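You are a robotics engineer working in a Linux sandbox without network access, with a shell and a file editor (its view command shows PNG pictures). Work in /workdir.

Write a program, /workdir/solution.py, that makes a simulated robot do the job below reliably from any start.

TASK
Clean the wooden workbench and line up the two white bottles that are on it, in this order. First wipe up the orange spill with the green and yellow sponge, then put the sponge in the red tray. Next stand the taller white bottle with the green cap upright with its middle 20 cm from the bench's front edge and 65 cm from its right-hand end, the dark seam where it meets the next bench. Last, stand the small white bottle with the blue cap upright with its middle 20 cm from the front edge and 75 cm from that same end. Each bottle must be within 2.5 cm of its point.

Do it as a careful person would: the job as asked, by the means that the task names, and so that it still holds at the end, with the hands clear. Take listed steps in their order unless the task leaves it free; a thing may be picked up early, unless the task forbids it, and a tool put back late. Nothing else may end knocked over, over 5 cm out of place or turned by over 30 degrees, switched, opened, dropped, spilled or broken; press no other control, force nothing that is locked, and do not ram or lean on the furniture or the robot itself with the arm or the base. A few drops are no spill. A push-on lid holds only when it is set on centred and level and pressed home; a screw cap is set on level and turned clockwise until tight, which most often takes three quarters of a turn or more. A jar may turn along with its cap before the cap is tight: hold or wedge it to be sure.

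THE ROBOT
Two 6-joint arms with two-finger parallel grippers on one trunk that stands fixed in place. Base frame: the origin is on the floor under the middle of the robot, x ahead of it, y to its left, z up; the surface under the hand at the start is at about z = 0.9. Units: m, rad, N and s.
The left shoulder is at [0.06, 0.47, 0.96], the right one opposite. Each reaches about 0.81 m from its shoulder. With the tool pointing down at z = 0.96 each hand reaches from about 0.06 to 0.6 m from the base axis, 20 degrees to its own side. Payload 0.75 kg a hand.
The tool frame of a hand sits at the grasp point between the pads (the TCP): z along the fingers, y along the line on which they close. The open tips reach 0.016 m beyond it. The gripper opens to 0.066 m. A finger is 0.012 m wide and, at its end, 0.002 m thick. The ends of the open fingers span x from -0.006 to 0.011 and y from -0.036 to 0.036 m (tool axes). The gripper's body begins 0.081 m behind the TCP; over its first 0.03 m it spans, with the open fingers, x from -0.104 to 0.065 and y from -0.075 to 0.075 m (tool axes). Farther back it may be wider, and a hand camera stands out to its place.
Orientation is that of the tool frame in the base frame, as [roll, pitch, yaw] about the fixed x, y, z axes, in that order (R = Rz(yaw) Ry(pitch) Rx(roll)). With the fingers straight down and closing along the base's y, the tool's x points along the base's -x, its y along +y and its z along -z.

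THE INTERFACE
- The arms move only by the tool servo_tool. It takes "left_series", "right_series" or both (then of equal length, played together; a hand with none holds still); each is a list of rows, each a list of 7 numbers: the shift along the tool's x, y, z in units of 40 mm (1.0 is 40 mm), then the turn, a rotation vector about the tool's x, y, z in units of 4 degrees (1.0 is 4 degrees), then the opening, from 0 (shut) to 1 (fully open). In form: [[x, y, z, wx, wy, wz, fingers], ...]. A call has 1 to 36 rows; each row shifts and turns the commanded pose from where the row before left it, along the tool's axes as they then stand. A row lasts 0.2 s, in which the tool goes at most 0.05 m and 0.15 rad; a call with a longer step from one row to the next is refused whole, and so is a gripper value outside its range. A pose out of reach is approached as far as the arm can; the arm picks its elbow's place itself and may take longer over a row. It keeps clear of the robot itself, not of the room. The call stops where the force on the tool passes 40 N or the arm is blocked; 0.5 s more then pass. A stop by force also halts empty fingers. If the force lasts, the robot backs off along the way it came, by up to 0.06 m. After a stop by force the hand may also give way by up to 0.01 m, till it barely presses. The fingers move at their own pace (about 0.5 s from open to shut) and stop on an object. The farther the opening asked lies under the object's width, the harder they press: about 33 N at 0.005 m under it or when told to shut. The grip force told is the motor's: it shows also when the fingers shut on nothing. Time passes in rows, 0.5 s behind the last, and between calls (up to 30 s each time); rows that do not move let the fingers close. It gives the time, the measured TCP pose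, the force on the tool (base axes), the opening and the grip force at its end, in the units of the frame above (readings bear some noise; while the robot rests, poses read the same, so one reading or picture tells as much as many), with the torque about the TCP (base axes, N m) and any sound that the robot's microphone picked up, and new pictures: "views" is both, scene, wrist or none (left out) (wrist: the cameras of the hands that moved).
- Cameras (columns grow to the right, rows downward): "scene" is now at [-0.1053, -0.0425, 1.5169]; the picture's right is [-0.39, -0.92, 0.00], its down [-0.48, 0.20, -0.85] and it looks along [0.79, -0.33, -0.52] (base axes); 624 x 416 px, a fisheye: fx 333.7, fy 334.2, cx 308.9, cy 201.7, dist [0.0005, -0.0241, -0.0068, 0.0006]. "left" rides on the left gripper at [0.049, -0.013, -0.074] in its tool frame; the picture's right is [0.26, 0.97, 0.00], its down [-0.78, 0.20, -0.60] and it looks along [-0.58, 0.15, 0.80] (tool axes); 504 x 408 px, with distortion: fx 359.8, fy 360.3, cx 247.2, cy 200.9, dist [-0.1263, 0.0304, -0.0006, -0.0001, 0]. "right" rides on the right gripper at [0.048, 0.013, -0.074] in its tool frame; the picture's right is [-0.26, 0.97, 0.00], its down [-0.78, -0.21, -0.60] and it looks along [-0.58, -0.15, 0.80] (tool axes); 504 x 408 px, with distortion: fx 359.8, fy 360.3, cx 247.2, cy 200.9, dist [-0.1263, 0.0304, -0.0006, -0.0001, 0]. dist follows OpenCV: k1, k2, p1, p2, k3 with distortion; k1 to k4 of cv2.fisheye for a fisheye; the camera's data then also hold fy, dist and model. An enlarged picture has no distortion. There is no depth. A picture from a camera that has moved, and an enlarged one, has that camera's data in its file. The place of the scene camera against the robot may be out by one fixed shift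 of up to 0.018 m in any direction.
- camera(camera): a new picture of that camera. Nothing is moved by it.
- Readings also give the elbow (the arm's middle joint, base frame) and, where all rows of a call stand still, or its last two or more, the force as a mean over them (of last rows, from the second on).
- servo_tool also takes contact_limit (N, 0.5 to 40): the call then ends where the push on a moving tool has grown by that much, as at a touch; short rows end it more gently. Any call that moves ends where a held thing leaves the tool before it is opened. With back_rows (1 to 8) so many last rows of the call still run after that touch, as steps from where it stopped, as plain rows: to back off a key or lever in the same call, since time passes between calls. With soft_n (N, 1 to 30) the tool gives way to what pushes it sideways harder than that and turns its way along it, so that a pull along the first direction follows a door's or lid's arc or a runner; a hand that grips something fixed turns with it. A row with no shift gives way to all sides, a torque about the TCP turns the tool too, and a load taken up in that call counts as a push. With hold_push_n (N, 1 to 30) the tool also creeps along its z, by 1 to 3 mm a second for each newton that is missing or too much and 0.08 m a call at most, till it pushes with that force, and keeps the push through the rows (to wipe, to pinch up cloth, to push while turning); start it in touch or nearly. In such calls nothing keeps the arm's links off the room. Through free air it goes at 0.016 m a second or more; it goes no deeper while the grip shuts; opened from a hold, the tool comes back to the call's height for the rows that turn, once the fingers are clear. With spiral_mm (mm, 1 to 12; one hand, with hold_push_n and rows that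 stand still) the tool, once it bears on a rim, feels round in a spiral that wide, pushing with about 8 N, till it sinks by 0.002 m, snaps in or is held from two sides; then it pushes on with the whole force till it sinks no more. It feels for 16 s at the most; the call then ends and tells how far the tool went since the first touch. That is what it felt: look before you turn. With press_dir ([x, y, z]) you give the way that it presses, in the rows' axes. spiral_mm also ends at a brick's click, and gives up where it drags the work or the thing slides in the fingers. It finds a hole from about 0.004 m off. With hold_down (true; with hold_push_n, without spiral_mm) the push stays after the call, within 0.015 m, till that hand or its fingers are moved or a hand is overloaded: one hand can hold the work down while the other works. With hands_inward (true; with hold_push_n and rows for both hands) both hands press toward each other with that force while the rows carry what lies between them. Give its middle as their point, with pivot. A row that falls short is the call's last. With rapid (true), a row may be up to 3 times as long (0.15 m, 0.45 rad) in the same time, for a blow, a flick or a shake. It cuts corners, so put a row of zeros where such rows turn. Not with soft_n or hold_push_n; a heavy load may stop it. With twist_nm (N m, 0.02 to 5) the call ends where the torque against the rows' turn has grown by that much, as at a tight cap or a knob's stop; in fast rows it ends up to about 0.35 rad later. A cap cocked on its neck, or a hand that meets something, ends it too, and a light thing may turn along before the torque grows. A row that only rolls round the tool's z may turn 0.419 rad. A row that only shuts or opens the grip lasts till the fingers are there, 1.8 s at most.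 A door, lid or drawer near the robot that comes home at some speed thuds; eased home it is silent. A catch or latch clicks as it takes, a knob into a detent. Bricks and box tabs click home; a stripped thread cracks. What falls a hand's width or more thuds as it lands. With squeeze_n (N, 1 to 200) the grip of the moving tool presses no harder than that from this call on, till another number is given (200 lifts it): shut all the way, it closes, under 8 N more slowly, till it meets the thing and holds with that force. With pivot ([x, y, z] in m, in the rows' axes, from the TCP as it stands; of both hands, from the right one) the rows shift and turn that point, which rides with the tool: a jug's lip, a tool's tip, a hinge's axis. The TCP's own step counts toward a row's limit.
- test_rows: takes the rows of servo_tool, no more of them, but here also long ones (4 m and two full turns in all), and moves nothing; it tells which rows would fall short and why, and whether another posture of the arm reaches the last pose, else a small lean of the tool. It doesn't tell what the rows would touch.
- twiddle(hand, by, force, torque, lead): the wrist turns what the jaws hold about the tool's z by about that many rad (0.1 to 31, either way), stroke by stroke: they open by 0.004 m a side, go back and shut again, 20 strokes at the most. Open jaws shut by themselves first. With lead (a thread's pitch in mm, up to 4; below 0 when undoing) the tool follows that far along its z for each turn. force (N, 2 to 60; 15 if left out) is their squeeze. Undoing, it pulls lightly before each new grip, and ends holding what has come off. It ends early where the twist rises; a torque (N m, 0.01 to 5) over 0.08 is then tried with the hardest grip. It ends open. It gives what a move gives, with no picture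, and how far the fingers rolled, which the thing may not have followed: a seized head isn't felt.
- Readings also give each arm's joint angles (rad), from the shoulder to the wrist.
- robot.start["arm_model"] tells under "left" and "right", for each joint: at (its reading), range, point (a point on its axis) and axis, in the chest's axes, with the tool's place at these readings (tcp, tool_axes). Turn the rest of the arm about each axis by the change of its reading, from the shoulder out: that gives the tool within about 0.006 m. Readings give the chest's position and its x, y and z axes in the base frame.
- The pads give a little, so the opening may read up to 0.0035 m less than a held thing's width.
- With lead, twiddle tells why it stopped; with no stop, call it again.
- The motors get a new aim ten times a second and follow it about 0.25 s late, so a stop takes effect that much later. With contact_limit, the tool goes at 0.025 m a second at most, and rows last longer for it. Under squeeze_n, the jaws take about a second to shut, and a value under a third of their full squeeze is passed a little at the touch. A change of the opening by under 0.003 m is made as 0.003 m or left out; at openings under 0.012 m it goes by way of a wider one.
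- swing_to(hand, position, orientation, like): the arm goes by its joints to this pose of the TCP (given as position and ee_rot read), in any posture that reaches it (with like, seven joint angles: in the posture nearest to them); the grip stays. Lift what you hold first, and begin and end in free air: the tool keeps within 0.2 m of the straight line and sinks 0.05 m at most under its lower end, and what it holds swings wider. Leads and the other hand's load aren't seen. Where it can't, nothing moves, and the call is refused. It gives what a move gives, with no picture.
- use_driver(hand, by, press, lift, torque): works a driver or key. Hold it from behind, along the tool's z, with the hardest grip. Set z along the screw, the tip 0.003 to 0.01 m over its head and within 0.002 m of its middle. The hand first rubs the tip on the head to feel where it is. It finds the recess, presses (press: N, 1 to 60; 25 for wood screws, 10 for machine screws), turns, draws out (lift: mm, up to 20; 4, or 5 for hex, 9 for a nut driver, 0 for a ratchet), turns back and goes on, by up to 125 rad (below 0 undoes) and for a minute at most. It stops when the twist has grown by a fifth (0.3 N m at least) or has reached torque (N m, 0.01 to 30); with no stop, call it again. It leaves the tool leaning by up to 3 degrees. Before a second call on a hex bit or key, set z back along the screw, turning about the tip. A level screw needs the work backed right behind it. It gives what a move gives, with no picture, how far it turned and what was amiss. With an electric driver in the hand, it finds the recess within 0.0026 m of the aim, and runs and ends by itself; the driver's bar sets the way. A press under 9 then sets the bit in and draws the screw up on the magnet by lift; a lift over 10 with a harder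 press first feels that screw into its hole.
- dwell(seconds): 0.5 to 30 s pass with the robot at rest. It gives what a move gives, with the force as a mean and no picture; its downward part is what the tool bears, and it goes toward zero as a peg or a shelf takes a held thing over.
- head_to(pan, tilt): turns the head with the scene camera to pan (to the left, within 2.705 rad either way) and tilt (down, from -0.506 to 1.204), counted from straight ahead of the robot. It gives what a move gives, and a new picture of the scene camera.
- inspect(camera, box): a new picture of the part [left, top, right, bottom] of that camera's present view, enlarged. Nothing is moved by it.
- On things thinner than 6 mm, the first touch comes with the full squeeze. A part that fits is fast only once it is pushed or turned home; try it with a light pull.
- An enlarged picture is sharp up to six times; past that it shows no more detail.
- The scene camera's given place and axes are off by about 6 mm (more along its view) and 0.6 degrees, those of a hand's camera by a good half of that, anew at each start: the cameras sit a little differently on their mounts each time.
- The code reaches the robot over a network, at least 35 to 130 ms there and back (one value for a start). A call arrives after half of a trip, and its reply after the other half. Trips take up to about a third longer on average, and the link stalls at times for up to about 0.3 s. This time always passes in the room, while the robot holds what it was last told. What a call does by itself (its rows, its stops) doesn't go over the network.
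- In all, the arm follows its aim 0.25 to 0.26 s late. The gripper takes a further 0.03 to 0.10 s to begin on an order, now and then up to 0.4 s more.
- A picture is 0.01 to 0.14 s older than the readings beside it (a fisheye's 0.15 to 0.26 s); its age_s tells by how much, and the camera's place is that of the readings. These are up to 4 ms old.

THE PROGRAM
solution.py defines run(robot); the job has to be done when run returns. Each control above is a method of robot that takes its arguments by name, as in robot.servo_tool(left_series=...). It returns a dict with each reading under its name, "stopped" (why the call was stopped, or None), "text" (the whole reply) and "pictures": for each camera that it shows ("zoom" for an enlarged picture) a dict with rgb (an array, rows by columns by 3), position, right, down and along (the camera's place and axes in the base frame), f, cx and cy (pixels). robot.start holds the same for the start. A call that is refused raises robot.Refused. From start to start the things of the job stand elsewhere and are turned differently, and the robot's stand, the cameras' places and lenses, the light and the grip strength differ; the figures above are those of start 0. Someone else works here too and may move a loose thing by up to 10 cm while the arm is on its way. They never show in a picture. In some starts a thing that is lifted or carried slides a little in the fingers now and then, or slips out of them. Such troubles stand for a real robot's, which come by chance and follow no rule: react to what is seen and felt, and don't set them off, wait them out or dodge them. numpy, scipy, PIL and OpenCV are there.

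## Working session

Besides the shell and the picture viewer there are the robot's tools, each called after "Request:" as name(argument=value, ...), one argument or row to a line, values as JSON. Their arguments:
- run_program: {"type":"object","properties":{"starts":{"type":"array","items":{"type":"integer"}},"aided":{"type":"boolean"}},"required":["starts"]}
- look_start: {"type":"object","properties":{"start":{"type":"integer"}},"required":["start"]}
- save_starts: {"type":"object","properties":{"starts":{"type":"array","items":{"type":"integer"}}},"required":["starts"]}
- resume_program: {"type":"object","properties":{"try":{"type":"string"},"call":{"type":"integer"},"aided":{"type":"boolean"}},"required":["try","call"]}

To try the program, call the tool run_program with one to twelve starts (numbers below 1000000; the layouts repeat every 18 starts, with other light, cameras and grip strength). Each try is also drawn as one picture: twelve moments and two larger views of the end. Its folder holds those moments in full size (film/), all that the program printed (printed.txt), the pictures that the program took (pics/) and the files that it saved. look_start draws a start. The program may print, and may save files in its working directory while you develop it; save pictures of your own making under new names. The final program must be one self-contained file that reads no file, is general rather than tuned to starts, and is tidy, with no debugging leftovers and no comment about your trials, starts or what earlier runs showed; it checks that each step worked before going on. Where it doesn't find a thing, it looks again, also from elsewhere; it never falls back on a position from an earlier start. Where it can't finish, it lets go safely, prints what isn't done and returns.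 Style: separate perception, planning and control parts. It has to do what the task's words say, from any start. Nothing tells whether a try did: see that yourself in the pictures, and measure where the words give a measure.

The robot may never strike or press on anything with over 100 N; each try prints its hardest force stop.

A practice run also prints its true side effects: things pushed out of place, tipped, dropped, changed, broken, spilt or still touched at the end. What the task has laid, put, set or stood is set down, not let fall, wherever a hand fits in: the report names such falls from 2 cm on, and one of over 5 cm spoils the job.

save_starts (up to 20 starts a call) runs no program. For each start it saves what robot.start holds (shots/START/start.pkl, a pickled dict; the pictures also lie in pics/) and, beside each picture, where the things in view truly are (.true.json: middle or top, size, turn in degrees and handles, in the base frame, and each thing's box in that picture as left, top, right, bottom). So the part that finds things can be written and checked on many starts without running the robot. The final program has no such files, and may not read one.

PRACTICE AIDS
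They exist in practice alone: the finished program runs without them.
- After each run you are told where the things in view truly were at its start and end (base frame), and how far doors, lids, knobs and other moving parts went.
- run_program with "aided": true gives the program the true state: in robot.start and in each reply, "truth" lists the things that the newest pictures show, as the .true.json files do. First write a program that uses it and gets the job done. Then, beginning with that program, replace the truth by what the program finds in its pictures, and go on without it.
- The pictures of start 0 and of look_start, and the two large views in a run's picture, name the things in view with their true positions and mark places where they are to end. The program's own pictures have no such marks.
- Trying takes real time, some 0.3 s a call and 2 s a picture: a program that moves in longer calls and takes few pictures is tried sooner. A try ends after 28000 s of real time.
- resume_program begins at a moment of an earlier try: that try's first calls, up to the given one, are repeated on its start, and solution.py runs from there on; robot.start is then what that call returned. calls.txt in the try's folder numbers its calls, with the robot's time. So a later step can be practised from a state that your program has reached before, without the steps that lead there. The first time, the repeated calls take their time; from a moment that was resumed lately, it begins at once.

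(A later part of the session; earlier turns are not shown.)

Request:
run_program(
  starts=[17,39,42,43,44,45],
  aided=true,
)

```text
start 17: the program ran to its end; ended at 173 s after 140 calls; force stops 1, the hardest at 40 N; side effects: none; picture: runs/031_start17/film.png
truly, at the start (base frame, m): sponge middle [0.363, -0.283, 0.916]; red tray middle [0.504, -0.294, 0.922], turned 101.0 degrees; tyre sealant bottle middle [0.473, 0.062, 0.965], turned 25.0 degrees; tyre bench top top [0.418, -0.03, 0.9], turned -90.0 degrees; thread lock bottle middle [0.287, 0.089, 0.945], turned 155.0 degrees; tube patch middle [0.35, -0.37, 0.901], turned 90.0 degrees; tube patch middle [0.37, -0.41, 0.901], turned 90.0 degrees; tube patch middle [0.35, -0.45, 0.901], turned 90.0 degrees; half-filled inner tube middle [0.45, -0.63, 0.915], turned 130.0 degrees
truly, at the end (base frame, m): sponge middle [0.508, -0.306, 0.92]; red tray middle [0.504, -0.294, 0.922], turned 101.0 degrees; tyre sealant bottle middle [0.461, -0.126, 0.965], turned 3.0 degrees; tyre bench top top [0.418, -0.03, 0.9], turned -90.0 degrees; thread lock bottle middle [0.466, -0.032, 0.945], turned 136.0 degrees; tube patch middle [0.35, -0.45, 0.901], turned 90.0 degrees; tube patch middle [0.37, -0.41, 0.901], turned 90.0 degrees; scooter wheel middle [0.42, 0.57, 0.925], turned -70.0 degrees; tube patch middle [0.35, -0.37, 0.901], turned 90.0 degrees; half-filled inner tube middle [0.45, -0.63, 0.915], turned 130.0 degrees; rubber mallet middle [0.595, 0.27, 0.929], turned 90.0 degrees
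truly, parts that move: patch press start button slides from 0 (shut) to 3 (open) mm: -0 at the start, -0 to -0 on the way, -0 at the end; patch press power switch turns from 0 (shut) to 50 (open) degrees: -0 at the start, -0 to -0 on the way, -0 at the end; tyre inflator vent button slides from 0 (shut) to 3 (open) mm: -0 at the start, -0 to -0 on the way, -0 at the end; tyre inflator fill button slides from 0 (shut) to 3 (open) mm: -0 at the start, -0 to -0 on the way, -0 at the end; tyre inflator pressure dial turns from 0 (shut) to 120 (open) degrees: -0 at the start, -0 to -0 on the way, -0 at the end; bead breaker lever turns from 0 (shut) to 70 (open) degrees: -0 at the start, -0 to -0 on the way, -0 at the end
The job is done.

start 39: the program ran to its end; ended at 199 s after 173 calls; force stops 0; side effects: none; picture: runs/031_start39/film.png
truly, at the start (base frame, m): sponge middle [0.272, -0.16, 0.916]; red tray middle [0.446, -0.335, 0.922], turned -94.0 degrees; tyre sealant bottle middle [0.433, 0.192, 0.965], turned 91.0 degrees; tyre bench top top [0.368, 0.02, 0.9], turned -90.0 degrees; thread lock bottle middle [0.365, 0.185, 0.945], turned 148.0 degrees; tube patch middle [0.3, -0.32, 0.901], turned 90.0 degrees; tube patch middle [0.32, -0.36, 0.901], turned 90.0 degrees; tube patch middle [0.3, -0.4, 0.901], turned 90.0 degrees; air hose middle [0.637, 0.044, 0.912]; rubber mallet middle [0.545, 0.32, 0.929], turned 90.0 degrees; half-filled inner tube middle [0.4, -0.58, 0.915], turned 130.0 degrees; air chuck middle [0.71, -0.085, 0.957], turned -90.0 degrees
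truly, at the end (base frame, m): sponge middle [0.447, -0.352, 0.92]; red tray middle [0.446, -0.335, 0.922], turned -94.0 degrees; tyre sealant bottle middle [0.41, -0.081, 0.965], turned 150.0 degrees; tyre bench top top [0.368, 0.02, 0.9], turned -90.0 degrees; thread lock bottle middle [0.417, 0.018, 0.945], turned 132.0 degrees; half-filled inner tube middle [0.4, -0.58, 0.915], turned 130.0 degrees; tube patch middle [0.3, -0.4, 0.901], turned 90.0 degrees; scooter wheel middle [0.37, 0.62, 0.925], turned -70.0 degrees; tube patch middle [0.32, -0.36, 0.901], turned 90.0 degrees; tube patch middle [0.3, -0.32, 0.901], turned 90.0 degrees; rubber mallet middle [0.545, 0.32, 0.929], turned 90.0 degrees; patch press start button middle [0.593, -0.6, 0.93], slid to -0.0 (shut 0.0, open 0.003); patch press power switch middle [0.581, -0.655, 0.924], turned to -0.0 degrees (shut 0.0, open 50.0); half-filled inner tube middle [0.36, -0.85, 0.915], turned 130.0 degrees
truly, parts that move: patch press start button slides from 0 (shut) to 3 (open) mm: -0 at the start, -0 to -0 on the way, -0 at the end; patch press power switch turns from 0 (shut) to 50 (open) degrees: -0 at the start, -0 to -0 on the way, -0 at the end; tyre inflator vent button slides from 0 (shut) to 3 (open) mm: -0 at the start, -0 to -0 on the way, -0 at the end; tyre inflator fill button slides from 0 (shut) to 3 (open) mm: -0 at the start, -0 to -0 on the way, -0 at the end; tyre inflator pressure dial turns from 0 (shut) to 120 (open) degrees: -0 at the start, -0 to -0 on the way, -0 at the end; bead breaker lever turns from 0 (shut) to 70 (open) degrees: -0 at the start, -0 to -0 on the way, -0 at the end; compressor power switch turns from 0 (shut) to 50 (open) degrees: -0 at the start, -0 to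 -0 on the way, -0 at the end; compressor drain valve turns from 0 (shut) to 90 (open) degrees: -0 at the start, -0 to -0 on the way, -0 at the end
The job is done.

start 42: the program ran to its end; ended at 182 s after 144 calls; force stops 2, the hardest at 40 N; side effects: none; picture: runs/031_start42/film.png
truly, at the start (base frame, m): sponge middle [0.351, -0.063, 0.916]; red tray middle [0.481, -0.232, 0.922], turned -9.0 degrees; tyre sealant bottle middle [0.502, 0.095, 0.965], turned -90.0 degrees; tyre bench top top [0.418, 0.02, 0.9], turned -90.0 degrees; thread lock bottle middle [0.317, 0.088, 0.945], turned 66.0 degrees; tube patch middle [0.35, -0.32, 0.901], turned 90.0 degrees; tube patch middle [0.37, -0.36, 0.901], turned 90.0 degrees; tube patch middle [0.35, -0.4, 0.901], turned 90.0 degrees; air hose middle [0.687, 0.044, 0.912]
truly, at the end (base frame, m): sponge middle [0.466, -0.234, 0.92]; red tray middle [0.481, -0.232, 0.922], turned -9.0 degrees; tyre sealant bottle middle [0.462, -0.078, 0.965], turned -93.0 degrees; tyre bench top top [0.418, 0.02, 0.9], turned -90.0 degrees; thread lock bottle middle [0.474, 0.018, 0.945], turned 75.0 degrees; tube patch middle [0.35, -0.4, 0.901], turned 90.0 degrees; half-filled inner tube middle [0.45, -0.58, 0.915], turned 130.0 degrees; tube patch middle [0.37, -0.36, 0.901], turned 90.0 degrees; scooter wheel middle [0.42, 0.62, 0.925], turned -70.0 degrees; tube patch middle [0.35, -0.32, 0.901], turned 90.0 degrees; rubber mallet middle [0.595, 0.32, 0.929], turned 90.0 degrees; half-filled inner tube middle [0.41, -0.85, 0.915], turned 130.0 degrees; patch press start button middle [0.643, -0.6, 0.93], slid to -0.0 (shut 0.0, open 0.003)
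truly, parts that move: patch press start button slides from 0 (shut) to 3 (open) mm: -0 at the start, -0 to -0 on the way, -0 at the end; patch press power switch turns from 0 (shut) to 50 (open) degrees: -0 at the start, -0 to -0 on the way, -0 at the end; tyre inflator vent button slides from 0 (shut) to 3 (open) mm: -0 at the start, -0 to -0 on the way, -0 at the end; tyre inflator fill button slides from 0 (shut) to 3 (open) mm: -0 at the start, -0 to -0 on the way, -0 at the end; tyre inflator pressure dial turns from 0 (shut) to 120 (open) degrees: -0 at the start, -0 to -0 on the way, -0 at the end; bead breaker lever turns from 0 (shut) to 70 (open) degrees: -0 at the start, -0 to -0 on the way, -0 at the end; compressor power switch turns from 0 (shut) to 50 (open) degrees: -0 at the start, -0 to -0 on the way, -0 at the end
The job is done.

start 43: the program ran to its end; ended at 232 s after 191 calls; force stops 0; side effects: none; picture: runs/031_start43/film.png
truly, at the start (base frame, m): sponge middle [0.3, -0.16, 0.916]; red tray middle [0.454, -0.326, 0.922], turned -70.0 degrees; tyre sealant bottle middle [0.426, 0.099, 0.965], turned 60.0 degrees; tyre bench top top [0.368, 0.02, 0.9], turned -90.0 degrees; thread lock bottle middle [0.304, 0.106, 0.945], turned -68.0 degrees; tube patch middle [0.3, -0.32, 0.901], turned 90.0 degrees; tube patch middle [0.32, -0.36, 0.901], turned 90.0 degrees; tube patch middle [0.3, -0.4, 0.901], turned 90.0 degrees; air hose middle [0.637, 0.043, 0.912]; air chuck middle [0.71, -0.085, 0.957], turned -90.0 degrees
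truly, at the end (base frame, m): sponge middle [0.454, -0.331, 0.92]; red tray middle [0.454, -0.326, 0.922], turned -70.0 degrees; tyre sealant bottle middle [0.415, -0.081, 0.965], turned 70.0 degrees; tyre bench top top [0.368, 0.02, 0.9], turned -90.0 degrees; thread lock bottle middle [0.417, 0.017, 0.945], turned -75.0 degrees; half-filled inner tube middle [0.4, -0.58, 0.915], turned 130.0 degrees; tube patch middle [0.3, -0.4, 0.901], turned 90.0 degrees; scooter wheel middle [0.37, 0.62, 0.925], turned -70.0 degrees; tube patch middle [0.32, -0.36, 0.901], turned 90.0 degrees; tube patch middle [0.3, -0.32, 0.901], turned 90.0 degrees; rubber mallet middle [0.545, 0.32, 0.929], turned 90.0 degrees; patch press start button middle [0.593, -0.6, 0.93], slid to -0.0 (shut 0.0, open 0.003); patch press power switch middle [0.58, -0.655, 0.924], turned to -0.0 degrees (shut 0.0, open 50.0); half-filled inner tube middle [0.36, -0.85, 0.915], turned 130.0 degrees
truly, parts that move: patch press start button slides from 0 (shut) to 3 (open) mm: -0 at the start, -0 to -0 on the way, -0 at the end; patch press power switch turns from 0 (shut) to 50 (open) degrees: -0 at the start, -0 to -0 on the way, -0 at the end; tyre inflator vent button slides from 0 (shut) to 3 (open) mm: -0 at the start, -0 to -0 on the way, -0 at the end; tyre inflator fill button slides from 0 (shut) to 3 (open) mm: -0 at the start, -0 to -0 on the way, -0 at the end; tyre inflator pressure dial turns from 0 (shut) to 120 (open) degrees: -0 at the start, -0 to -0 on the way, -0 at the end; bead breaker lever turns from 0 (shut) to 70 (open) degrees: -0 at the start, -0 to -0 on the way, -0 at the end; compressor power switch turns from 0 (shut) to 50 (open) degrees: -0 at the start, -0 to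 -0 on the way, -0 at the end
The job is done.

start 44: the program ran to its end; ended at 164 s after 142 calls; force stops 1, the hardest at 40 N; side effects: none; picture: runs/031_start44/film.png
truly, at the start (base frame, m): sponge middle [0.316, -0.14, 0.916]; red tray middle [0.481, -0.149, 0.922], turned -180.0 degrees; tyre sealant bottle middle [0.483, 0.178, 0.965], turned -26.0 degrees; tyre bench top top [0.418, 0.07, 0.9], turned -90.0 degrees; thread lock bottle middle [0.401, 0.179, 0.945], turned -2.0 degrees; tube patch middle [0.35, -0.27, 0.901], turned 90.0 degrees; tube patch middle [0.37, -0.31, 0.901], turned 90.0 degrees; tube patch middle [0.35, -0.35, 0.901], turned 90.0 degrees; air hose middle [0.687, 0.093, 0.912]; rubber mallet middle [0.595, 0.37, 0.929], turned 90.0 degrees
truly, at the end (base frame, m): sponge middle [0.47, -0.15, 0.92]; red tray middle [0.481, -0.149, 0.922], turned -180.0 degrees; tyre sealant bottle middle [0.461, -0.027, 0.965], turned 22.0 degrees; tyre bench top top [0.418, 0.07, 0.9], turned -90.0 degrees; thread lock bottle middle [0.46, 0.068, 0.945], turned -9.0 degrees; half-filled inner tube middle [0.45, -0.53, 0.915], turned 130.0 degrees; tube patch middle [0.35, -0.35, 0.901], turned 90.0 degrees; tube patch middle [0.37, -0.31, 0.901], turned 90.0 degrees; scooter wheel middle [0.42, 0.67, 0.925], turned -70.0 degrees; tube patch middle [0.35, -0.27, 0.901], turned 90.0 degrees; half-filled inner tube middle [0.41, -0.8, 0.915], turned 130.0 degrees; rubber mallet middle [0.595, 0.37, 0.929], turned 90.0 degrees; patch press power switch middle [0.63, -0.605, 0.924], turned to -0.0 degrees (shut 0.0, open 50.0); patch press start button middle [0.643, -0.55, 0.93], slid to -0.0 (shut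 0.0, open 0.003)
truly, parts that move: patch press power switch turns from 0 (shut) to 50 (open) degrees: -0 at the start, -0 to -0 on the way, -0 at the end; patch press start button slides from 0 (shut) to 3 (open) mm: -0 at the start, -0 to -0 on the way, -0 at the end; tyre inflator vent button slides from 0 (shut) to 3 (open) mm: -0 at the start, -0 to -0 on the way, -0 at the end; tyre inflator fill button slides from 0 (shut) to 3 (open) mm: -0 at the start, -0 to -0 on the way, -0 at the end; tyre inflator pressure dial turns from 0 (shut) to 120 (open) degrees: -0 at the start, -0 to -0 on the way, -0 at the end; bead breaker lever turns from 0 (shut) to 70 (open) degrees: -0 at the start, -0 to -0 on the way, -0 at the end; compressor power switch turns from 0 (shut) to 50 (open) degrees: -0 at the start, -0 to -0 on the way, -0 at the end
The job is done.

start 45: the program ran to its end; ended at 157 s after 139 calls; force stops 1, the hardest at 40 N; side effects: none; picture: runs/031_start45/film.png
truly, at the start (base frame, m): sponge middle [0.41, -0.147, 0.916]; red tray middle [0.525, -0.343, 0.922], turned 91.0 degrees; tyre sealant bottle middle [0.489, 0.169, 0.965], turned 92.0 degrees; tyre bench top top [0.418, 0.02, 0.9], turned -90.0 degrees; thread lock bottle middle [0.429, 0.196, 0.945], turned 52.0 degrees; tube patch middle [0.35, -0.32, 0.901], turned 90.0 degrees; tube patch middle [0.37, -0.36, 0.901], turned 90.0 degrees; tube patch middle [0.35, -0.4, 0.901], turned 90.0 degrees
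truly, at the end (base frame, m): sponge middle [0.528, -0.346, 0.92]; red tray middle [0.525, -0.346, 0.922], turned 91.0 degrees; tyre sealant bottle middle [0.472, -0.084, 0.965], turned 55.0 degrees; tyre bench top top [0.418, 0.02, 0.9], turned -90.0 degrees; thread lock bottle middle [0.463, 0.018, 0.945], turned 33.0 degrees; tube patch middle [0.35, -0.4, 0.901], turned 90.0 degrees; half-filled inner tube middle [0.45, -0.58, 0.915], turned 130.0 degrees; tube patch middle [0.37, -0.36, 0.901], turned 90.0 degrees; scooter wheel middle [0.42, 0.62, 0.925], turned -70.0 degrees; tube patch middle [0.35, -0.32, 0.901], turned 90.0 degrees; rubber mallet middle [0.595, 0.32, 0.929], turned 90.0 degrees; half-filled inner tube middle [0.41, -0.85, 0.915], turned 130.0 degrees; patch press start button middle [0.643, -0.6, 0.93], slid to -0.0 (shut 0.0, open 0.003)
truly, parts that move: patch press start button slides from 0 (shut) to 3 (open) mm: -0 at the start, -0 to -0 on the way, -0 at the end; patch press power switch turns from 0 (shut) to 50 (open) degrees: -0 at the start, -0 to -0 on the way, -0 at the end; tyre inflator vent button slides from 0 (shut) to 3 (open) mm: -0 at the start, -0 to -0 on the way, -0 at the end; tyre inflator fill button slides from 0 (shut) to 3 (open) mm: -0 at the start, -0 to -0 on the way, -0 at the end; tyre inflator pressure dial turns from 0 (shut) to 120 (open) degrees: -0 at the start, -0 to -0 on the way, -0 at the end; bead breaker lever turns from 0 (shut) to 70 (open) degrees: -0 at the start, -0 to -0 on the way, -0 at the end; compressor power switch turns from 0 (shut) to 50 (open) degrees: -0 at the start, -0 to -0 on the way, -0 at the end
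The job is done.
```

```bash
cd /workdir; python3 dev/ev.py 031 | cut -c1-170 | head -120
```

```text
== 031_start17
   42 ser rub<rub_over r16 | STOP stopped in row 15 (right hand): the force on the tool passed its limit at 40 N (the r
   sight sponge tool-axes shift [8.0,-4.4,3.6] turn [3.4,3.3,0.3] in-tool [32.8,-5.2,59.6] corr [3.2,1.3,-3.1] [3
       held tall bottle shift [4.3,-2.4,-6.4] lean [1.6,-0.9] err [9.0,-3.3,-5.3] true tilt 1
       held small bottle shift [-0.9,0.2,0.2] lean [-0.2,0.4] err [3.1,-1.7,-1.0] true tilt 1
   ## The job is done.
== 031_start39
   sight tall bottle tool-axes shift [-16.3,-0.2,-12.1] turn [-0.7,-3.1,-0.1] in-tool [33.4,0.1,113.3] corr [0.0,
   84 ser move<bring l5 | tall  [0.471,0.046,0.988] 5
   85 ser move<bring l4 | tall  [0.439,-0.025,0.988] 7
   86 ser move<bring l4 | tall  [0.407,-0.095,1.006] 10
   87 ser move<bring l1 | tall  [0.408,-0.094,1.002] 10
       held tall bottle shift [6.5,-14.9,1.4] lean [-7.4,2.4] err [21.1,-7.0,-14.5] true tilt 10
   sight tall bottle tool-axes shift [-5.9,-2.4,-1.3] turn [-0.1,-1.9,-0.4] in-tool [41.0,-4.2,95.9] corr [-6.6,-
       held tall bottle shift [7.1,-1.6,-4.2] lean [1.1,-0.3] err [10.3,-4.6,-3.0] true tilt 0
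   sight small bottle tool-axes shift [-3.8,2.9,-5.5] turn [0.8,1.0,0.3] in-tool [19.3,4.5,78.8] corr [-9.7,-9.0,
       held small bottle shift [0.6,-0.5,-1.1] lean [-3.1,-1.7] err [1.9,-3.1,1.2] true tilt 1
   ## The job is done.
== 031_start42
   41 ser rub<rub_over r16 | STOP stopped in row 16 (right hand): the force on the tool passed its limit at 40 N (the r
   45 ser rub<rub_over r16 | STOP stopped in row 9 (right hand): the force on the tool passed its limit at 40 N (the re
       held tall bottle shift [10.8,4.3,-5.5] lean [-0.3,-0.8] err [8.3,-3.6,-4.5] true tilt 1
       held small bottle shift [-11.3,-2.1,8.0] lean [-6.5,-1.7] err [-9.7,-5.1,9.5] true tilt 2
   130 ser move<set_down l2 | small [0.48,0.023,0.947] 6
   131 ser lower<set_down l1 | small [0.481,0.022,0.946] 6
   133 ser lower<set_down l3 | small [0.48,0.022,0.946] 6
   134 ser lower<set_down l3 | small [0.479,0.023,0.946] 6
   135 ser set_fingers<let_go l2 | small [0.474,0.018,0.945] 0
   ## The job is done.
== 031_start43
       held tall bottle shift [15.8,-3.0,-11.4] lean [3.0,-0.2] err [14.4,-3.7,-13.0] true tilt 0
       held tall bottle shift [6.2,-0.5,-5.8] lean [-0.2,-0.4] err [5.0,-2.5,-5.1] true tilt 0
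       held small bottle shift [-1.9,-2.5,2.0] lean [-4.5,-2.0] err [-2.1,-3.9,0.1] true tilt 1
   179 ser move<set_down l2 | small [0.421,0.021,0.96] 6
   180 ser lower<set_down l1 | small [0.42,0.022,0.954] 6
   181 ser lower<set_down l3 | small [0.42,0.021,0.947] 6
   182 ser lower<set_down l3 | small [0.421,0.019,0.946] 5
   183 ser set_fingers<let_go l2 | small [0.417,0.017,0.945] 0
   ## The job is done.
== 031_start44
   43 ser rub<rub_over r16 | STOP stopped in row 16 (right hand): the force on the tool passed its limit at 40 N (the r
       held tall bottle shift [7.5,0.8,-4.6] lean [-2.3,-1.6] err [7.0,-3.1,-4.5] true tilt 3
       held small bottle shift [5.6,-2.1,-7.4] lean [-4.3,-2.9] err [7.2,-3.5,-7.0] true tilt 0
   128 ser move<set_down l2 | small [0.463,0.073,0.965] 5
   129 ser lower<set_down l1 | small [0.46,0.073,0.96] 5
   130 ser lower<set_down l3 | small [0.461,0.072,0.956] 5
   131 ser lower<set_down l3 | small [0.462,0.072,0.951] 5
   132 ser lower<set_down l3 | small [0.463,0.071,0.946] 5
   134 ser set_fingers<let_go l2 | small [0.46,0.068,0.945] 0
   ## The job is done.
== 031_start45
   42 ser rub<rub_over r16 | STOP stopped in row 7 (right hand): the force on the tool passed its limit at 40 N (the re
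   57 ser set_fingers<let_go r2 | red t [0.525,-0.345,0.922] 0
   sight sponge tool-axes shift [-6.4,-4.5,-1.7] turn [5.8,-3.5,-1.4] in-tool [20.9,-5.4,52.2] corr [-2.1,-0.6,-1
       held tall bottle NONE
       held small bottle shift [1.6,-0.8,-3.0] lean [-6.3,-1.1] err [3.4,-3.7,-4.1] true tilt 0
   125 ser move<set_down l2 | small [0.469,0.018,0.964] 6
   126 ser lower<set_down l1 | small [0.468,0.018,0.961] 7
   127 ser lower<set_down l3 | small [0.467,0.019,0.954] 7
   128 ser lower<set_down l3 | small [0.467,0.02,0.948] 6
   129 ser lower<set_down l3 | small [0.468,0.02,0.946] 6
   130 ser set_fingers<let_go l2 | small [0.463,0.018,0.945] 0
   ## The job is done.
```

```bash
cd /workdir; wc -l src/*.py; cat src/a_geometry.py; cat src/b_perception.py | head -330
```

```text
  212 src/a_geometry.py
  534 src/b_perception.py
  399 src/c_planning.py
  203 src/d_control.py
  400 src/e_job.py
 1748 total
"""Wipe up the spill, put the sponge in the red tray and line up the two white bottles.

The file has five parts: geometry, perception, planning, control and the job itself.
Lengths are in metres, angles in radians, and poses in the robot's base frame.
"""
from dataclasses import dataclass, replace
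from functools import cached_property, partial
from itertools import chain, product

import cv2
import numpy as np
from scipy import ndimage
from scipy.optimize import least_squares
from scipy.spatial import cKDTree
from scipy.spatial.transform import Rotation

BENCH_Z = 0.9
UP = np.array([0.0, 0.0, 1.0])


class Setback(Exception):
    """A step did not work out; it may be tried again after a new look."""


# ======================================================================================
# Geometry: poses and the shapes of the things
# ======================================================================================

def unit(vectors):
    return vectors / np.maximum(np.linalg.norm(vectors, axis=-1, keepdims=True), 1e-9)


def turn(rotation_vector):
    return Rotation.from_rotvec(rotation_vector).as_matrix()


def heading_of(vector):
    return np.arctan2(vector[1], vector[0])


def level_direction(heading):
    return np.array([np.cos(heading), np.sin(heading), 0.0])


def wrapped(angle):
    return (angle + np.pi) % (2 * np.pi) - np.pi


@dataclass(frozen=True, eq=False)
class Pose:
    position: np.ndarray
    axes: np.ndarray

    @staticmethod
    def level(position, heading=0.0):
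        return Pose(np.asarray(position, float), turn(heading * UP))

    @staticmethod
    def motion(rotation_vector, shift, pivot):
        """The motion that turns about the pivot and then shifts."""
        axes = turn(rotation_vector)
        return Pose(pivot - axes @ pivot + shift, axes)

    def __matmul__(self, other):
        return Pose(self.apply(other.position), self.axes @ other.axes)

    def apply(self, points):
        return np.asarray(points, float) @ self.axes.T + self.position

    def inverse(self):
        return Pose(-self.axes.T @ self.position, self.axes.T)

    def shifted(self, shift):
        return Pose(self.position + shift, self.axes)

    def rotation_to(self, other):
        return Rotation.from_matrix(other.axes @ self.axes.T).as_rotvec()

    def distance_to(self, other):
        return np.linalg.norm(other.position - self.position)

    def is_near(self, other, distance, angle):
        return self.distance_to(other) < distance and np.linalg.norm(self.rotation_to(other)) < angle

    def steps_through(self, waypoints, length, angle):
        """Poses on the way from this one through the waypoints, none further apart than given."""
        poses = []
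        for start, end in zip([self] + waypoints, waypoints):
            shift, rotation = end.position - start.position, start.rotation_to(end)
            count = int(np.ceil(max(np.linalg.norm(shift) / length, np.linalg.norm(rotation) / angle, 1) - 1e-6))
            poses += [Pose(start.position + shift * t, turn(rotation * t) @ start.axes)
                      for t in np.arange(1, count + 1) / count]
        return poses

    @property
    def lean(self):
        """The angle between the pose's z axis and the vertical."""
        return np.arccos(np.clip(self.axes[2, 2], -1, 1))


IDENTITY = Pose.level((0, 0, 0))


def lathe(profile, count=32):
    """Rings of points about the z axis, one for each (radius, height)."""
    angles = np.linspace(0, 2 * np.pi, count, endpoint=False)
    return np.array([(r * np.cos(a), r * np.sin(a), z) for r, z in profile for a in angles])


def slab(length, width, corner, heights):
    """Rounded rectangles of points, one at each height."""
    points = []
    for quarter, (sx, sy) in enumerate(((1, 1), (-1, 1), (-1, -1), (1, -1))):
        for a in (quarter + np.linspace(0, 1, 5)) * np.pi / 2:
            x = sx * (length / 2 - corner) + corner * np.cos(a)
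            y = sy * (width / 2 - corner) + corner * np.sin(a)
            points += [(x, y, z) for z in heights]
    return np.array(points)


def box_skin(low, high, spacing, walls_only=False):
    """Points all over the faces of a box."""
    ticks = [np.linspace(a, b, int(np.ceil((b - a) / spacing)) + 1) for a, b in zip(low, high)]
    points = np.stack(np.meshgrid(*ticks), -1).reshape(-1, 3)
    outermost = np.isclose(points, low) | np.isclose(points, high)
    return points[outermost[:, :2 if walls_only else 3].any(axis=1)]


@dataclass(frozen=True, eq=False)
class Bottle:
    """A white bottle with a coloured cap. Its frame is at the foot, with z toward the cap."""
    name: str
    colour: str
    body: tuple
    cap: tuple
    grip_height: float

    @property
    def radius(self):
        return max(r for r, _ in self.body)

    @property
    def height(self):
        return self.cap[-1][1]

    def radius_at(self, height):
        radii, heights = np.transpose(self.body + self.cap)
        return np.interp(height, heights, radii)

    @cached_property
    def skin(self):
        heights = np.linspace(0, self.height, int(self.height / 0.007))
        return lathe(zip(self.radius_at(heights), heights), 16)

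    def parts(self, colours):
        """The convex parts, each with the mask of the colours that it can have."""
        own = colours.mask(self.colour)
        return [(lathe(self.cap), own), (lathe(self.body), own | colours.mask("white"))]


class Sponge:
    """The frame is at the middle, with x along the length and z toward the green face."""
    name = "sponge"
    size = np.array([0.095, 0.065, 0.032])
    skin = box_skin(-size / 2, size / 2, 0.008)
    green_layer = np.vstack([slab(0.095, 0.065, 0.008, (0.009, 0.015)), slab(0.093, 0.063, 0.007, (0.016,))])
    foam, whole = slab(0.095, 0.065, 0.008, (-0.015, 0.009)), slab(0.095, 0.065, 0.008, (-0.015, 0.015))

    def parts(self, colours):
        green = colours.mask("green")
        return [(self.green_layer, green), (self.whole, green | colours.mask("yellow"))]

    @staticmethod
    def is_on_edge(pose):
        return abs(pose.axes[2, 1]) > abs(pose.axes[2, 2])

    def extent(self, pose):
        """Its length, breadth and height as it lies."""
        return self.size[[0, 2, 1]] if self.is_on_edge(pose) else self.size

    def laid(self, pose, point, heading):
        """Its pose when it lies on a point, with this heading and the same face down as now."""
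        upward = pose.axes[2, 1:]
        roll = np.round(np.arctan2(*upward) / (np.pi / 2)) * np.pi / 2
        return Pose(point + self.extent(pose)[2] / 2 * UP, turn(heading * UP) @ turn((roll, 0, 0)))


class Tray:
    """The frame is under the middle, with x along the length."""
    name = "red tray"
    inside, height, floor = np.array([0.154, 0.124]), 0.045, 0.004
    skin = np.vstack([box_skin((-0.082, -0.067, 0), (0.082, 0.067, 0.045), 0.006, walls_only=True),
                      box_skin((-0.077, -0.062, 0), (0.077, 0.062, 0.045), 0.006, walls_only=True)])
    whole = np.vstack([slab(0.165, 0.135, 0.008, (0.041, 0.045)), slab(0.158, 0.128, 0.008, (0.0,))])

    def walls_facing(self, point):
        """The walls whose outer sides face the point."""
        return [self.skin[sign * self.skin[:, axis] > self.inside[axis] / 2 - 0.001]
                for axis, sign in product((0, 1), (-1, 1)) if sign * point[axis] > self.inside[axis] / 2]

    def parts(self, colours):
        return [(self.whole, colours.mask("red"))]


SPONGE, TRAY = Sponge(), Tray()
TALL_BOTTLE = Bottle("tall bottle", "green",
                     ((0.022, 0), (0.024, 0.003), (0.024, 0.087), (0.022, 0.092), (0.009, 0.104)),
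                     ((0.011, 0.106), (0.003, 0.13)), grip_height=0.07)
SMALL_BOTTLE = Bottle("small bottle", "blue",
                      ((0.0145, 0), (0.016, 0.002), (0.016, 0.059), (0.0145, 0.063), (0.009, 0.071)),
                      ((0.011, 0.073), (0.003, 0.09)), grip_height=0.045)
BOTTLES = (TALL_BOTTLE, SMALL_BOTTLE)


# ======================================================================================
# Perception: pictures, colours and fitting shapes to them
# ======================================================================================

WOOD_RGB = np.array([0.70, 0.565, 0.36])
WOOD_HUE = 36.2


class Colours:
    """The colour classes of a picture, white-balanced on the bench's wood."""

    def __init__(self, rgb):
        image = cv2.GaussianBlur(rgb.astype(np.float32) / 255, (0, 0), 0.8)
        hue, saturation, value = cv2.split(cv2.cvtColor(image, cv2.COLOR_RGB2HSV))
        wood = (abs(hue - WOOD_HUE) < 9) & (abs(saturation - 0.48) < 0.17) & (value > 0.35)
        if wood.mean() > 0.02:
            image *= (WOOD_RGB / np.median(image[wood], axis=0)).astype(np.float32)
        self.hue, self.saturation, self.value = cv2.split(cv2.cvtColor(image, cv2.COLOR_RGB2HSV))

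    def mask(self, name):
        hue, saturation, value = self.hue, self.saturation, self.value
        if name == "dark":
            return value < 0.25
        if name == "arm":
            return (value < 0.25) | (value < 0.38) & (saturation < 0.25)
        if name == "white":
            return (saturation < 0.33) & (value > 0.36)
        middle, spread, least_saturation, least_value = {
            "green": (128, 50, 0.25, 0.10), "blue": (220, 28, 0.35, 0.15), "red": (0, 20, 0.55, 0.12),
            "yellow": (57, 14.5, 0.45, 0.3), "wood": (35, 7.5, 0.3, 0.28)}[name]
        return ((abs((hue - middle + 180) % 360 - 180) < spread)
                & (saturation > least_saturation) & (value > least_value))


class View:
    """A picture with its lens and the pose of its camera (x right, y down, z along)."""

    def __init__(self, picture, camera=None):
        self.rgb = np.ascontiguousarray(picture["rgb"])
        axes = np.transpose([picture["right"], picture["down"], picture["along"]])
        self.camera = camera or Pose(np.array(picture["position"], float),
                                     Rotation.from_matrix(axes).as_matrix())
        self.focal = np.array([picture["f"], picture.get("fy", picture["f"])], float)
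        self.centre = np.array([picture["cx"], picture["cy"]], float)
        self.size = np.array(self.rgb.shape[1::-1])
        self.lens, self.distortion = picture.get("model"), picture.get("dist")

    @cached_property
    def colours(self):
        return Colours(self.rgb)

    def _distorted(self, r):
        k = self.distortion
        if self.lens == "fisheye":
            a = np.arctan(r)
            return a * (1 + k[0] * a**2 + k[1] * a**4 + k[2] * a**6 + k[3] * a**8)
        if self.lens == "radial":
            return r * (1 + k[0] * r**2 + k[1] * r**4 + k[4] * r**6)
        return r

    def _flat(self, points):
        local = (np.asarray(points, float) - self.camera.position) @ self.camera.axes
        return local[..., :2] / np.maximum(local[..., 2:], 0.005)

    def project(self, points):
        flat = self._flat(points)
        radius = np.linalg.norm(flat, axis=-1, keepdims=True)
        return unit(flat) * self._distorted(radius) * self.focal + self.centre

    def rays(self, pixels):
        bent = (np.asarray(pixels, float) - self.centre) / self.focal
        radius = np.linalg.norm(bent, axis=-1, keepdims=True)
        table = np.tan(np.linspace(0, 1.25, 2000))
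        flat = unit(bent) * np.interp(radius, self._distorted(table), table)
        return unit(np.concatenate([flat, np.ones_like(radius)], -1) @ self.camera.axes.T)

    def on_level(self, pixels, z):
        return meet_level(self.camera.position, self.rays(pixels), z)

    def sample(self, image, points):
        """The image's values where the points show; NaN outside the picture."""
        return sample_pixels(image, self.project(points))

    def outline(self, solid, spacing=0.0015):
        """Points along the outline of a convex solid, and their outward normals in the picture."""
        corners = solid[cv2.convexHull(self._flat(solid).astype(np.float32), returnPoints=False)[:, 0]]
        edges = np.roll(corners, -1, axis=0) - corners
        lengths = np.maximum(np.linalg.norm(edges, axis=1), 1e-9)
        ends = np.cumsum(lengths)
        along = np.arange(spacing / 2, ends[-1], spacing)
        index = np.searchsorted(ends, along)
        points = corners[index] + edges[index] * (1 - (ends[index] - along) / lengths[index])[:, None]
        tangents = unit(self.project(points + 1e-4 * unit(edges[index])) - self.project(points))
        return points, np.stack([tangents[:, 1], -tangents[:, 0]], axis=1)

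    def silhouette(self, solid):
        mask = np.zeros(self.rgb.shape[:2], np.uint8)
        pixels = np.clip(self.project(self.outline(solid, 0.003)[0]), -2000, 3000)
        cv2.fillPoly(mask, [np.round(pixels * 8).astype(np.int32)], 1, shift=3)
        return mask > 0


def meet_level(origin, rays, z):
    return origin + rays * (z - origin[2]) / rays[..., 2:]


def sample_pixels(image, pixels):
    if image.ndim == 3:
        return np.stack([sample_pixels(image[..., c], pixels) for c in range(image.shape[2])], -1)
    return ndimage.map_coordinates(image.astype(np.float32), [pixels[..., 1], pixels[..., 0]],
                                   order=1, cval=np.nan)


def morph(mask, operation, size):
    kernel = cv2.getStructuringElement(cv2.MORPH_ELLIPSE, (size, size))
    return cv2.morphologyEx(mask.astype(np.uint8), operation, kernel) > 0


def blobs(mask, least_area):
    count, labels, stats, _ = cv2.connectedComponentsWithStats(mask.astype(np.uint8))
    return [labels == i for i in range(1, count) if stats[i, cv2.CC_STAT_AREA] >= least_area]


def pixels_of(mask):
    return np.argwhere(mask)[:, ::-1].astype(float)


def match_edges(view, solid, image, reach):
    """Pairs points of a solid's outline with the nearest places where a mask ends or colours change.

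    Returns the points, their normals, the matched pixels, and how many points were in sight.
    """
    points, normals = view.outline(solid)
    pixels = view.project(points)
    offsets = np.arange(-reach - 6, reach + 7)
    profiles = sample_pixels(image, pixels[:, None] + offsets[:, None] * normals[:, None])
    edge = ndimage.correlate1d(profiles, np.array([1, 1, 1, 0, -1, -1, -1]) / 3, axis=1)
    if image.ndim == 3:
        edge = np.sqrt(np.linalg.norm(edge, axis=2) / 60)
    in_sight = np.isfinite(edge[:, reach + 6])
    edge = np.nan_to_num(edge).clip(0)
    peak = (edge * (1 - 0.4 * abs(offsets) / reach) * (abs(offsets) <= reach)).argmax(axis=1)
    rows = np.flatnonzero(in_sight & (edge[np.arange(len(peak)), peak] > 0.6))
    window = peak[rows, None] + np.arange(-3, 4)
    weights = edge[rows[:, None], window] ** 2
    offset = (weights * offsets[window]).sum(axis=1) / weights.sum(axis=1)
    return points[rows], normals[rows], pixels[rows] + offset[:, None] * normals[rows], in_sight.sum()


def fit_pose(view, parts, pose, pivot, turn_spread, shift_spread, reaches=(12, 6, 3, 3), hidden=None):
    """Moves a thing till the outline of each part lies on the edges of that part's image.

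    The spreads say how far it may be expected to turn about the pivot and to shift, by axis.
    Returns the pose and the share of the visible outline that has an edge under it.
    """
    spread = np.concatenate([np.broadcast_to(turn_spread, 3), np.broadcast_to(shift_spread, 3)])
    images = [cv2.GaussianBlur(image.astype(np.float32), (0, 0), 0.6) for _, image in parts]
    for image in images if hidden is not None else ():
        image[hidden] = np.nan
    state, support = np.zeros(6), 0.0

    def moved(x):
        return Pose.motion(x[:3] * spread[:3], x[3:] * spread[3:], pivot) @ pose

    for reach in reaches:
        now = moved(state)
        found = [match_edges(view, now.apply(solid), image, reach) for (solid, _), image in zip(parts, images)]
        points, normals, targets = (np.vstack([f[i] for f in found]) for i in range(3))
        if len(points) < 15:
            return now, 0.0
        points = now.inverse().apply(points)
        softness, weight = max(1.0, reach / 3), np.sqrt(min(1.0, 40 / len(points)))

        def misfit(x):
            return ((view.project(moved(x).apply(points)) - targets) * normals).sum(axis=1)

        def residuals(x):
            error = misfit(x) / softness
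            return np.concatenate([weight * softness * np.sign(error) * np.sqrt(np.log1p(error**2)), x])

        state = least_squares(residuals, state, method="lm", max_nfev=150).x
        support = (abs(misfit(state)) < 2.5).sum() / sum(f[3] for f in found)
    return moved(state), support


# ---- Straight edges: the robot's deck and the bench -------------------------------------

DECK_Z, DECK_BACK, DECK_FRONT, DECK_SIDE = 0.8828, -0.2325, 0.1549, 0.5583


def colour_step(strip):
    return np.linalg.norm(ndimage.gaussian_filter1d(strip, 1.5, axis=1, order=1), axis=2)


def rising_step(strip):
    return ndimage.gaussian_filter1d(strip, 3, axis=1, order=1).clip(0)


def dark_line(strip):
    smooth = ndimage.gaussian_filter1d(strip, 1.5, axis=1)
    return (np.minimum(np.roll(smooth, 9, axis=1), np.roll(smooth, -9, axis=1)) - smooth).clip(0)


def trace_line(view, image, start, end, across, reach, respond, most_slant=0.05):
    """Points on the strongest straight feature within reach of a level line, a millimetre at a time.

    Returns None if no feature runs along a good part of the line.
    """
    start, end, across = np.array([start, end, across], float)
    length, step, slack = np.linalg.norm(end - start), 0.001, 4
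    along, offsets = np.linspace(0, 1, int(length / 0.004)), np.arange(-reach, reach, step)
    points = start + along[:, None, None] * (end - start) + offsets[:, None] * across
    response = np.nan_to_num(respond(view.sample(image, points)))
    capped = np.minimum(response, np.percentile(response.max(axis=1), 50))

    def sheared(slant):
        return np.round(slant * length * (along - 0.5) / step).astype(int)

    def sums(slant):
        columns = np.arange(len(offsets)) + sheared(slant)[:, None]
        return np.take_along_axis(capped, columns.clip(0, len(offsets) - 1), axis=1).sum(axis=0)

    slant = max(np.arange(-most_slant, most_slant, 0.002), key=lambda s: sums(s).max())
    found, strengths = [], []
    for row, column in enumerate(sums(slant).argmax() + sheared(slant)):
        if slack <= column < len(offsets) - slack:
            peak = column - slack + response[row, column - slack:column + slack + 1].argmax()
            if abs(peak - column) < slack:
                before, top, after = response[row, peak - 1:peak + 2]
                fraction = 0.5 * (before - after) / min(before - 2 * top + after, -1e-9)
                found.append(points[row, peak] + fraction * step * across)
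                strengths.append(top)
    if len(found) < 0.25 * len(along):
        return None
    return np.array(found)[np.array(strengths) > 0.3 * np.percentile(strengths, 80)]


def calibrate_on_deck(view):
    """The head camera's true pose, from the outline of the robot's own deck; None if that fails."""
    given, spread = view.camera, np.array([0.012] * 3 + [0.014] * 3)
    back, front, side = DECK_BACK + 0.02, DECK_FRONT - 0.01, DECK_SIDE - 0.02
    edges = [((back, DECK_SIDE), (front, DECK_SIDE), 1), ((back, -DECK_SIDE), (front, -DECK_SIDE), 1),
             ((DECK_BACK, -side), (DECK_BACK, side), 0), ((DECK_FRONT, -side), (DECK_FRONT, side), 0)]
    state = np.zeros(6)

    def camera(x):
        return Pose.motion(x[:3] * spread[:3], x[3:] * spread[3:], given.position) @ given

    def misfits(x, sightings):
        pose = camera(x)
        return [meet_level(pose.position, rays @ pose.axes.T, DECK_Z)[:, axis] - value
                for rays, axis, value in sightings]

    for count, reach in ((3, 0.06), (4, 0.012)):
        sightings = []
        for start, end, axis in edges[:count]:
            points = trace_line(view, view.rgb, (*start, DECK_Z), (*end, DECK_Z), np.eye(3)[axis],
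                                reach, colour_step)
            if points is None:
                return None
            sightings.append((unit(points - view.camera.position) @ view.camera.axes, axis, start[axis]))
        state = least_squares(
            lambda x: np.concatenate([m * 1000 * np.sqrt(20 / len(m)) for m in misfits(x, sightings)] + [0.5 * x]),
            state, loss="soft_l1", f_scale=0.4).x
        view.camera = camera(state)
    worst = max(np.median(abs(m)) for m in misfits(state, sightings))
    return view.camera if worst < 0.0015 and abs(state).max() < 4 else None


def line_through(points):
    """The middle and the direction of a level line through points, ignoring strays."""
    dx, dy, x, y = cv2.fitLine(points[:, :2].astype(np.float32) * 1000, cv2.DIST_HUBER, 1.0, 0.01, 1e-4).ravel()
    return np.array([x / 1000, y / 1000, BENCH_Z]), np.array([dx, dy, 0.0])


def find_bench_front(view):
    """A pose on the line where the bench's wood ends toward the robot: x inward, y to the left."""
    points = trace_line(view, view.colours.mask("wood"), (0.28, -0.5, BENCH_Z), (0.28, 0.4, BENCH_Z),
                        (1, 0, 0), 0.14, rising_step, most_slant=0.15)
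    if points is None or len(points) < 100:
        return None
    middle, direction = line_through(points)
    return Pose.level(middle, heading_of(direction * np.sign(direction[1])) - np.pi / 2)


def find_bench_corner(view, front):
    """The top's front right corner (x inward, y to the left), where the seam bends down the front face."""
    inward, left = front.axes[:, 0], front.axes[:, 1]
    start = front.position + (-0.72 - front.position[1]) * left + 0.04 * inward
    value = view.colours.value
    points = trace_line(view, value, start, start + 0.25 * inward, left, 0.27, dark_line, most_slant=0.03)
    if points is None or len(points) < 40:
        return None
    seam = front.inverse().apply(points)[:, 1]
    seam = np.polyval(np.polyfit(front.inverse().apply(points)[:, 0], seam, 1), 0.02)
    insets, depths = np.arange(-0.02, 0.07, 0.001), np.arange(0.003, 0.022, 0.002)
    face = front.apply([[(inset, seam, -depth) for inset in insets] for depth in depths])
    darkness = np.nan_to_num(dark_line(view.sample(value, face))).mean(axis=0)
    if darkness.max() < 0.08:
        return None
    return front @ Pose.level((insets[darkness.argmax()], seam + 0.0035, 0))


# ---- The things on the bench ------------------------------------------------------------------

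FLAT_TURNS, FLAT_SHIFTS = (1e-4, 1e-4, 0.3), (0.02, 0.02, 1e-5)


def within_work_area(points):
    return (points[..., 0] > 0.17) & (points[..., 0] < 0.72) & (abs(points[..., 1]) < 0.58)


def axes_along(direction):
    """Axes with z along the direction and y level."""
    if abs(direction[2]) > 0.999:
        return np.eye(3)
    sideways = unit(np.cross(UP, direction))
    return np.stack([np.cross(sideways, direction), sideways, direction], axis=1)


def silhouettes(view, places, margin):
    covered = np.zeros(view.rgb.shape[:2], bool)
    for thing, pose in places.items():
        covered |= view.silhouette(pose.apply(thing.skin))
    return morph(covered, cv2.MORPH_DILATE, 2 * margin + 1)


def cover_of(view, thing, places):
```

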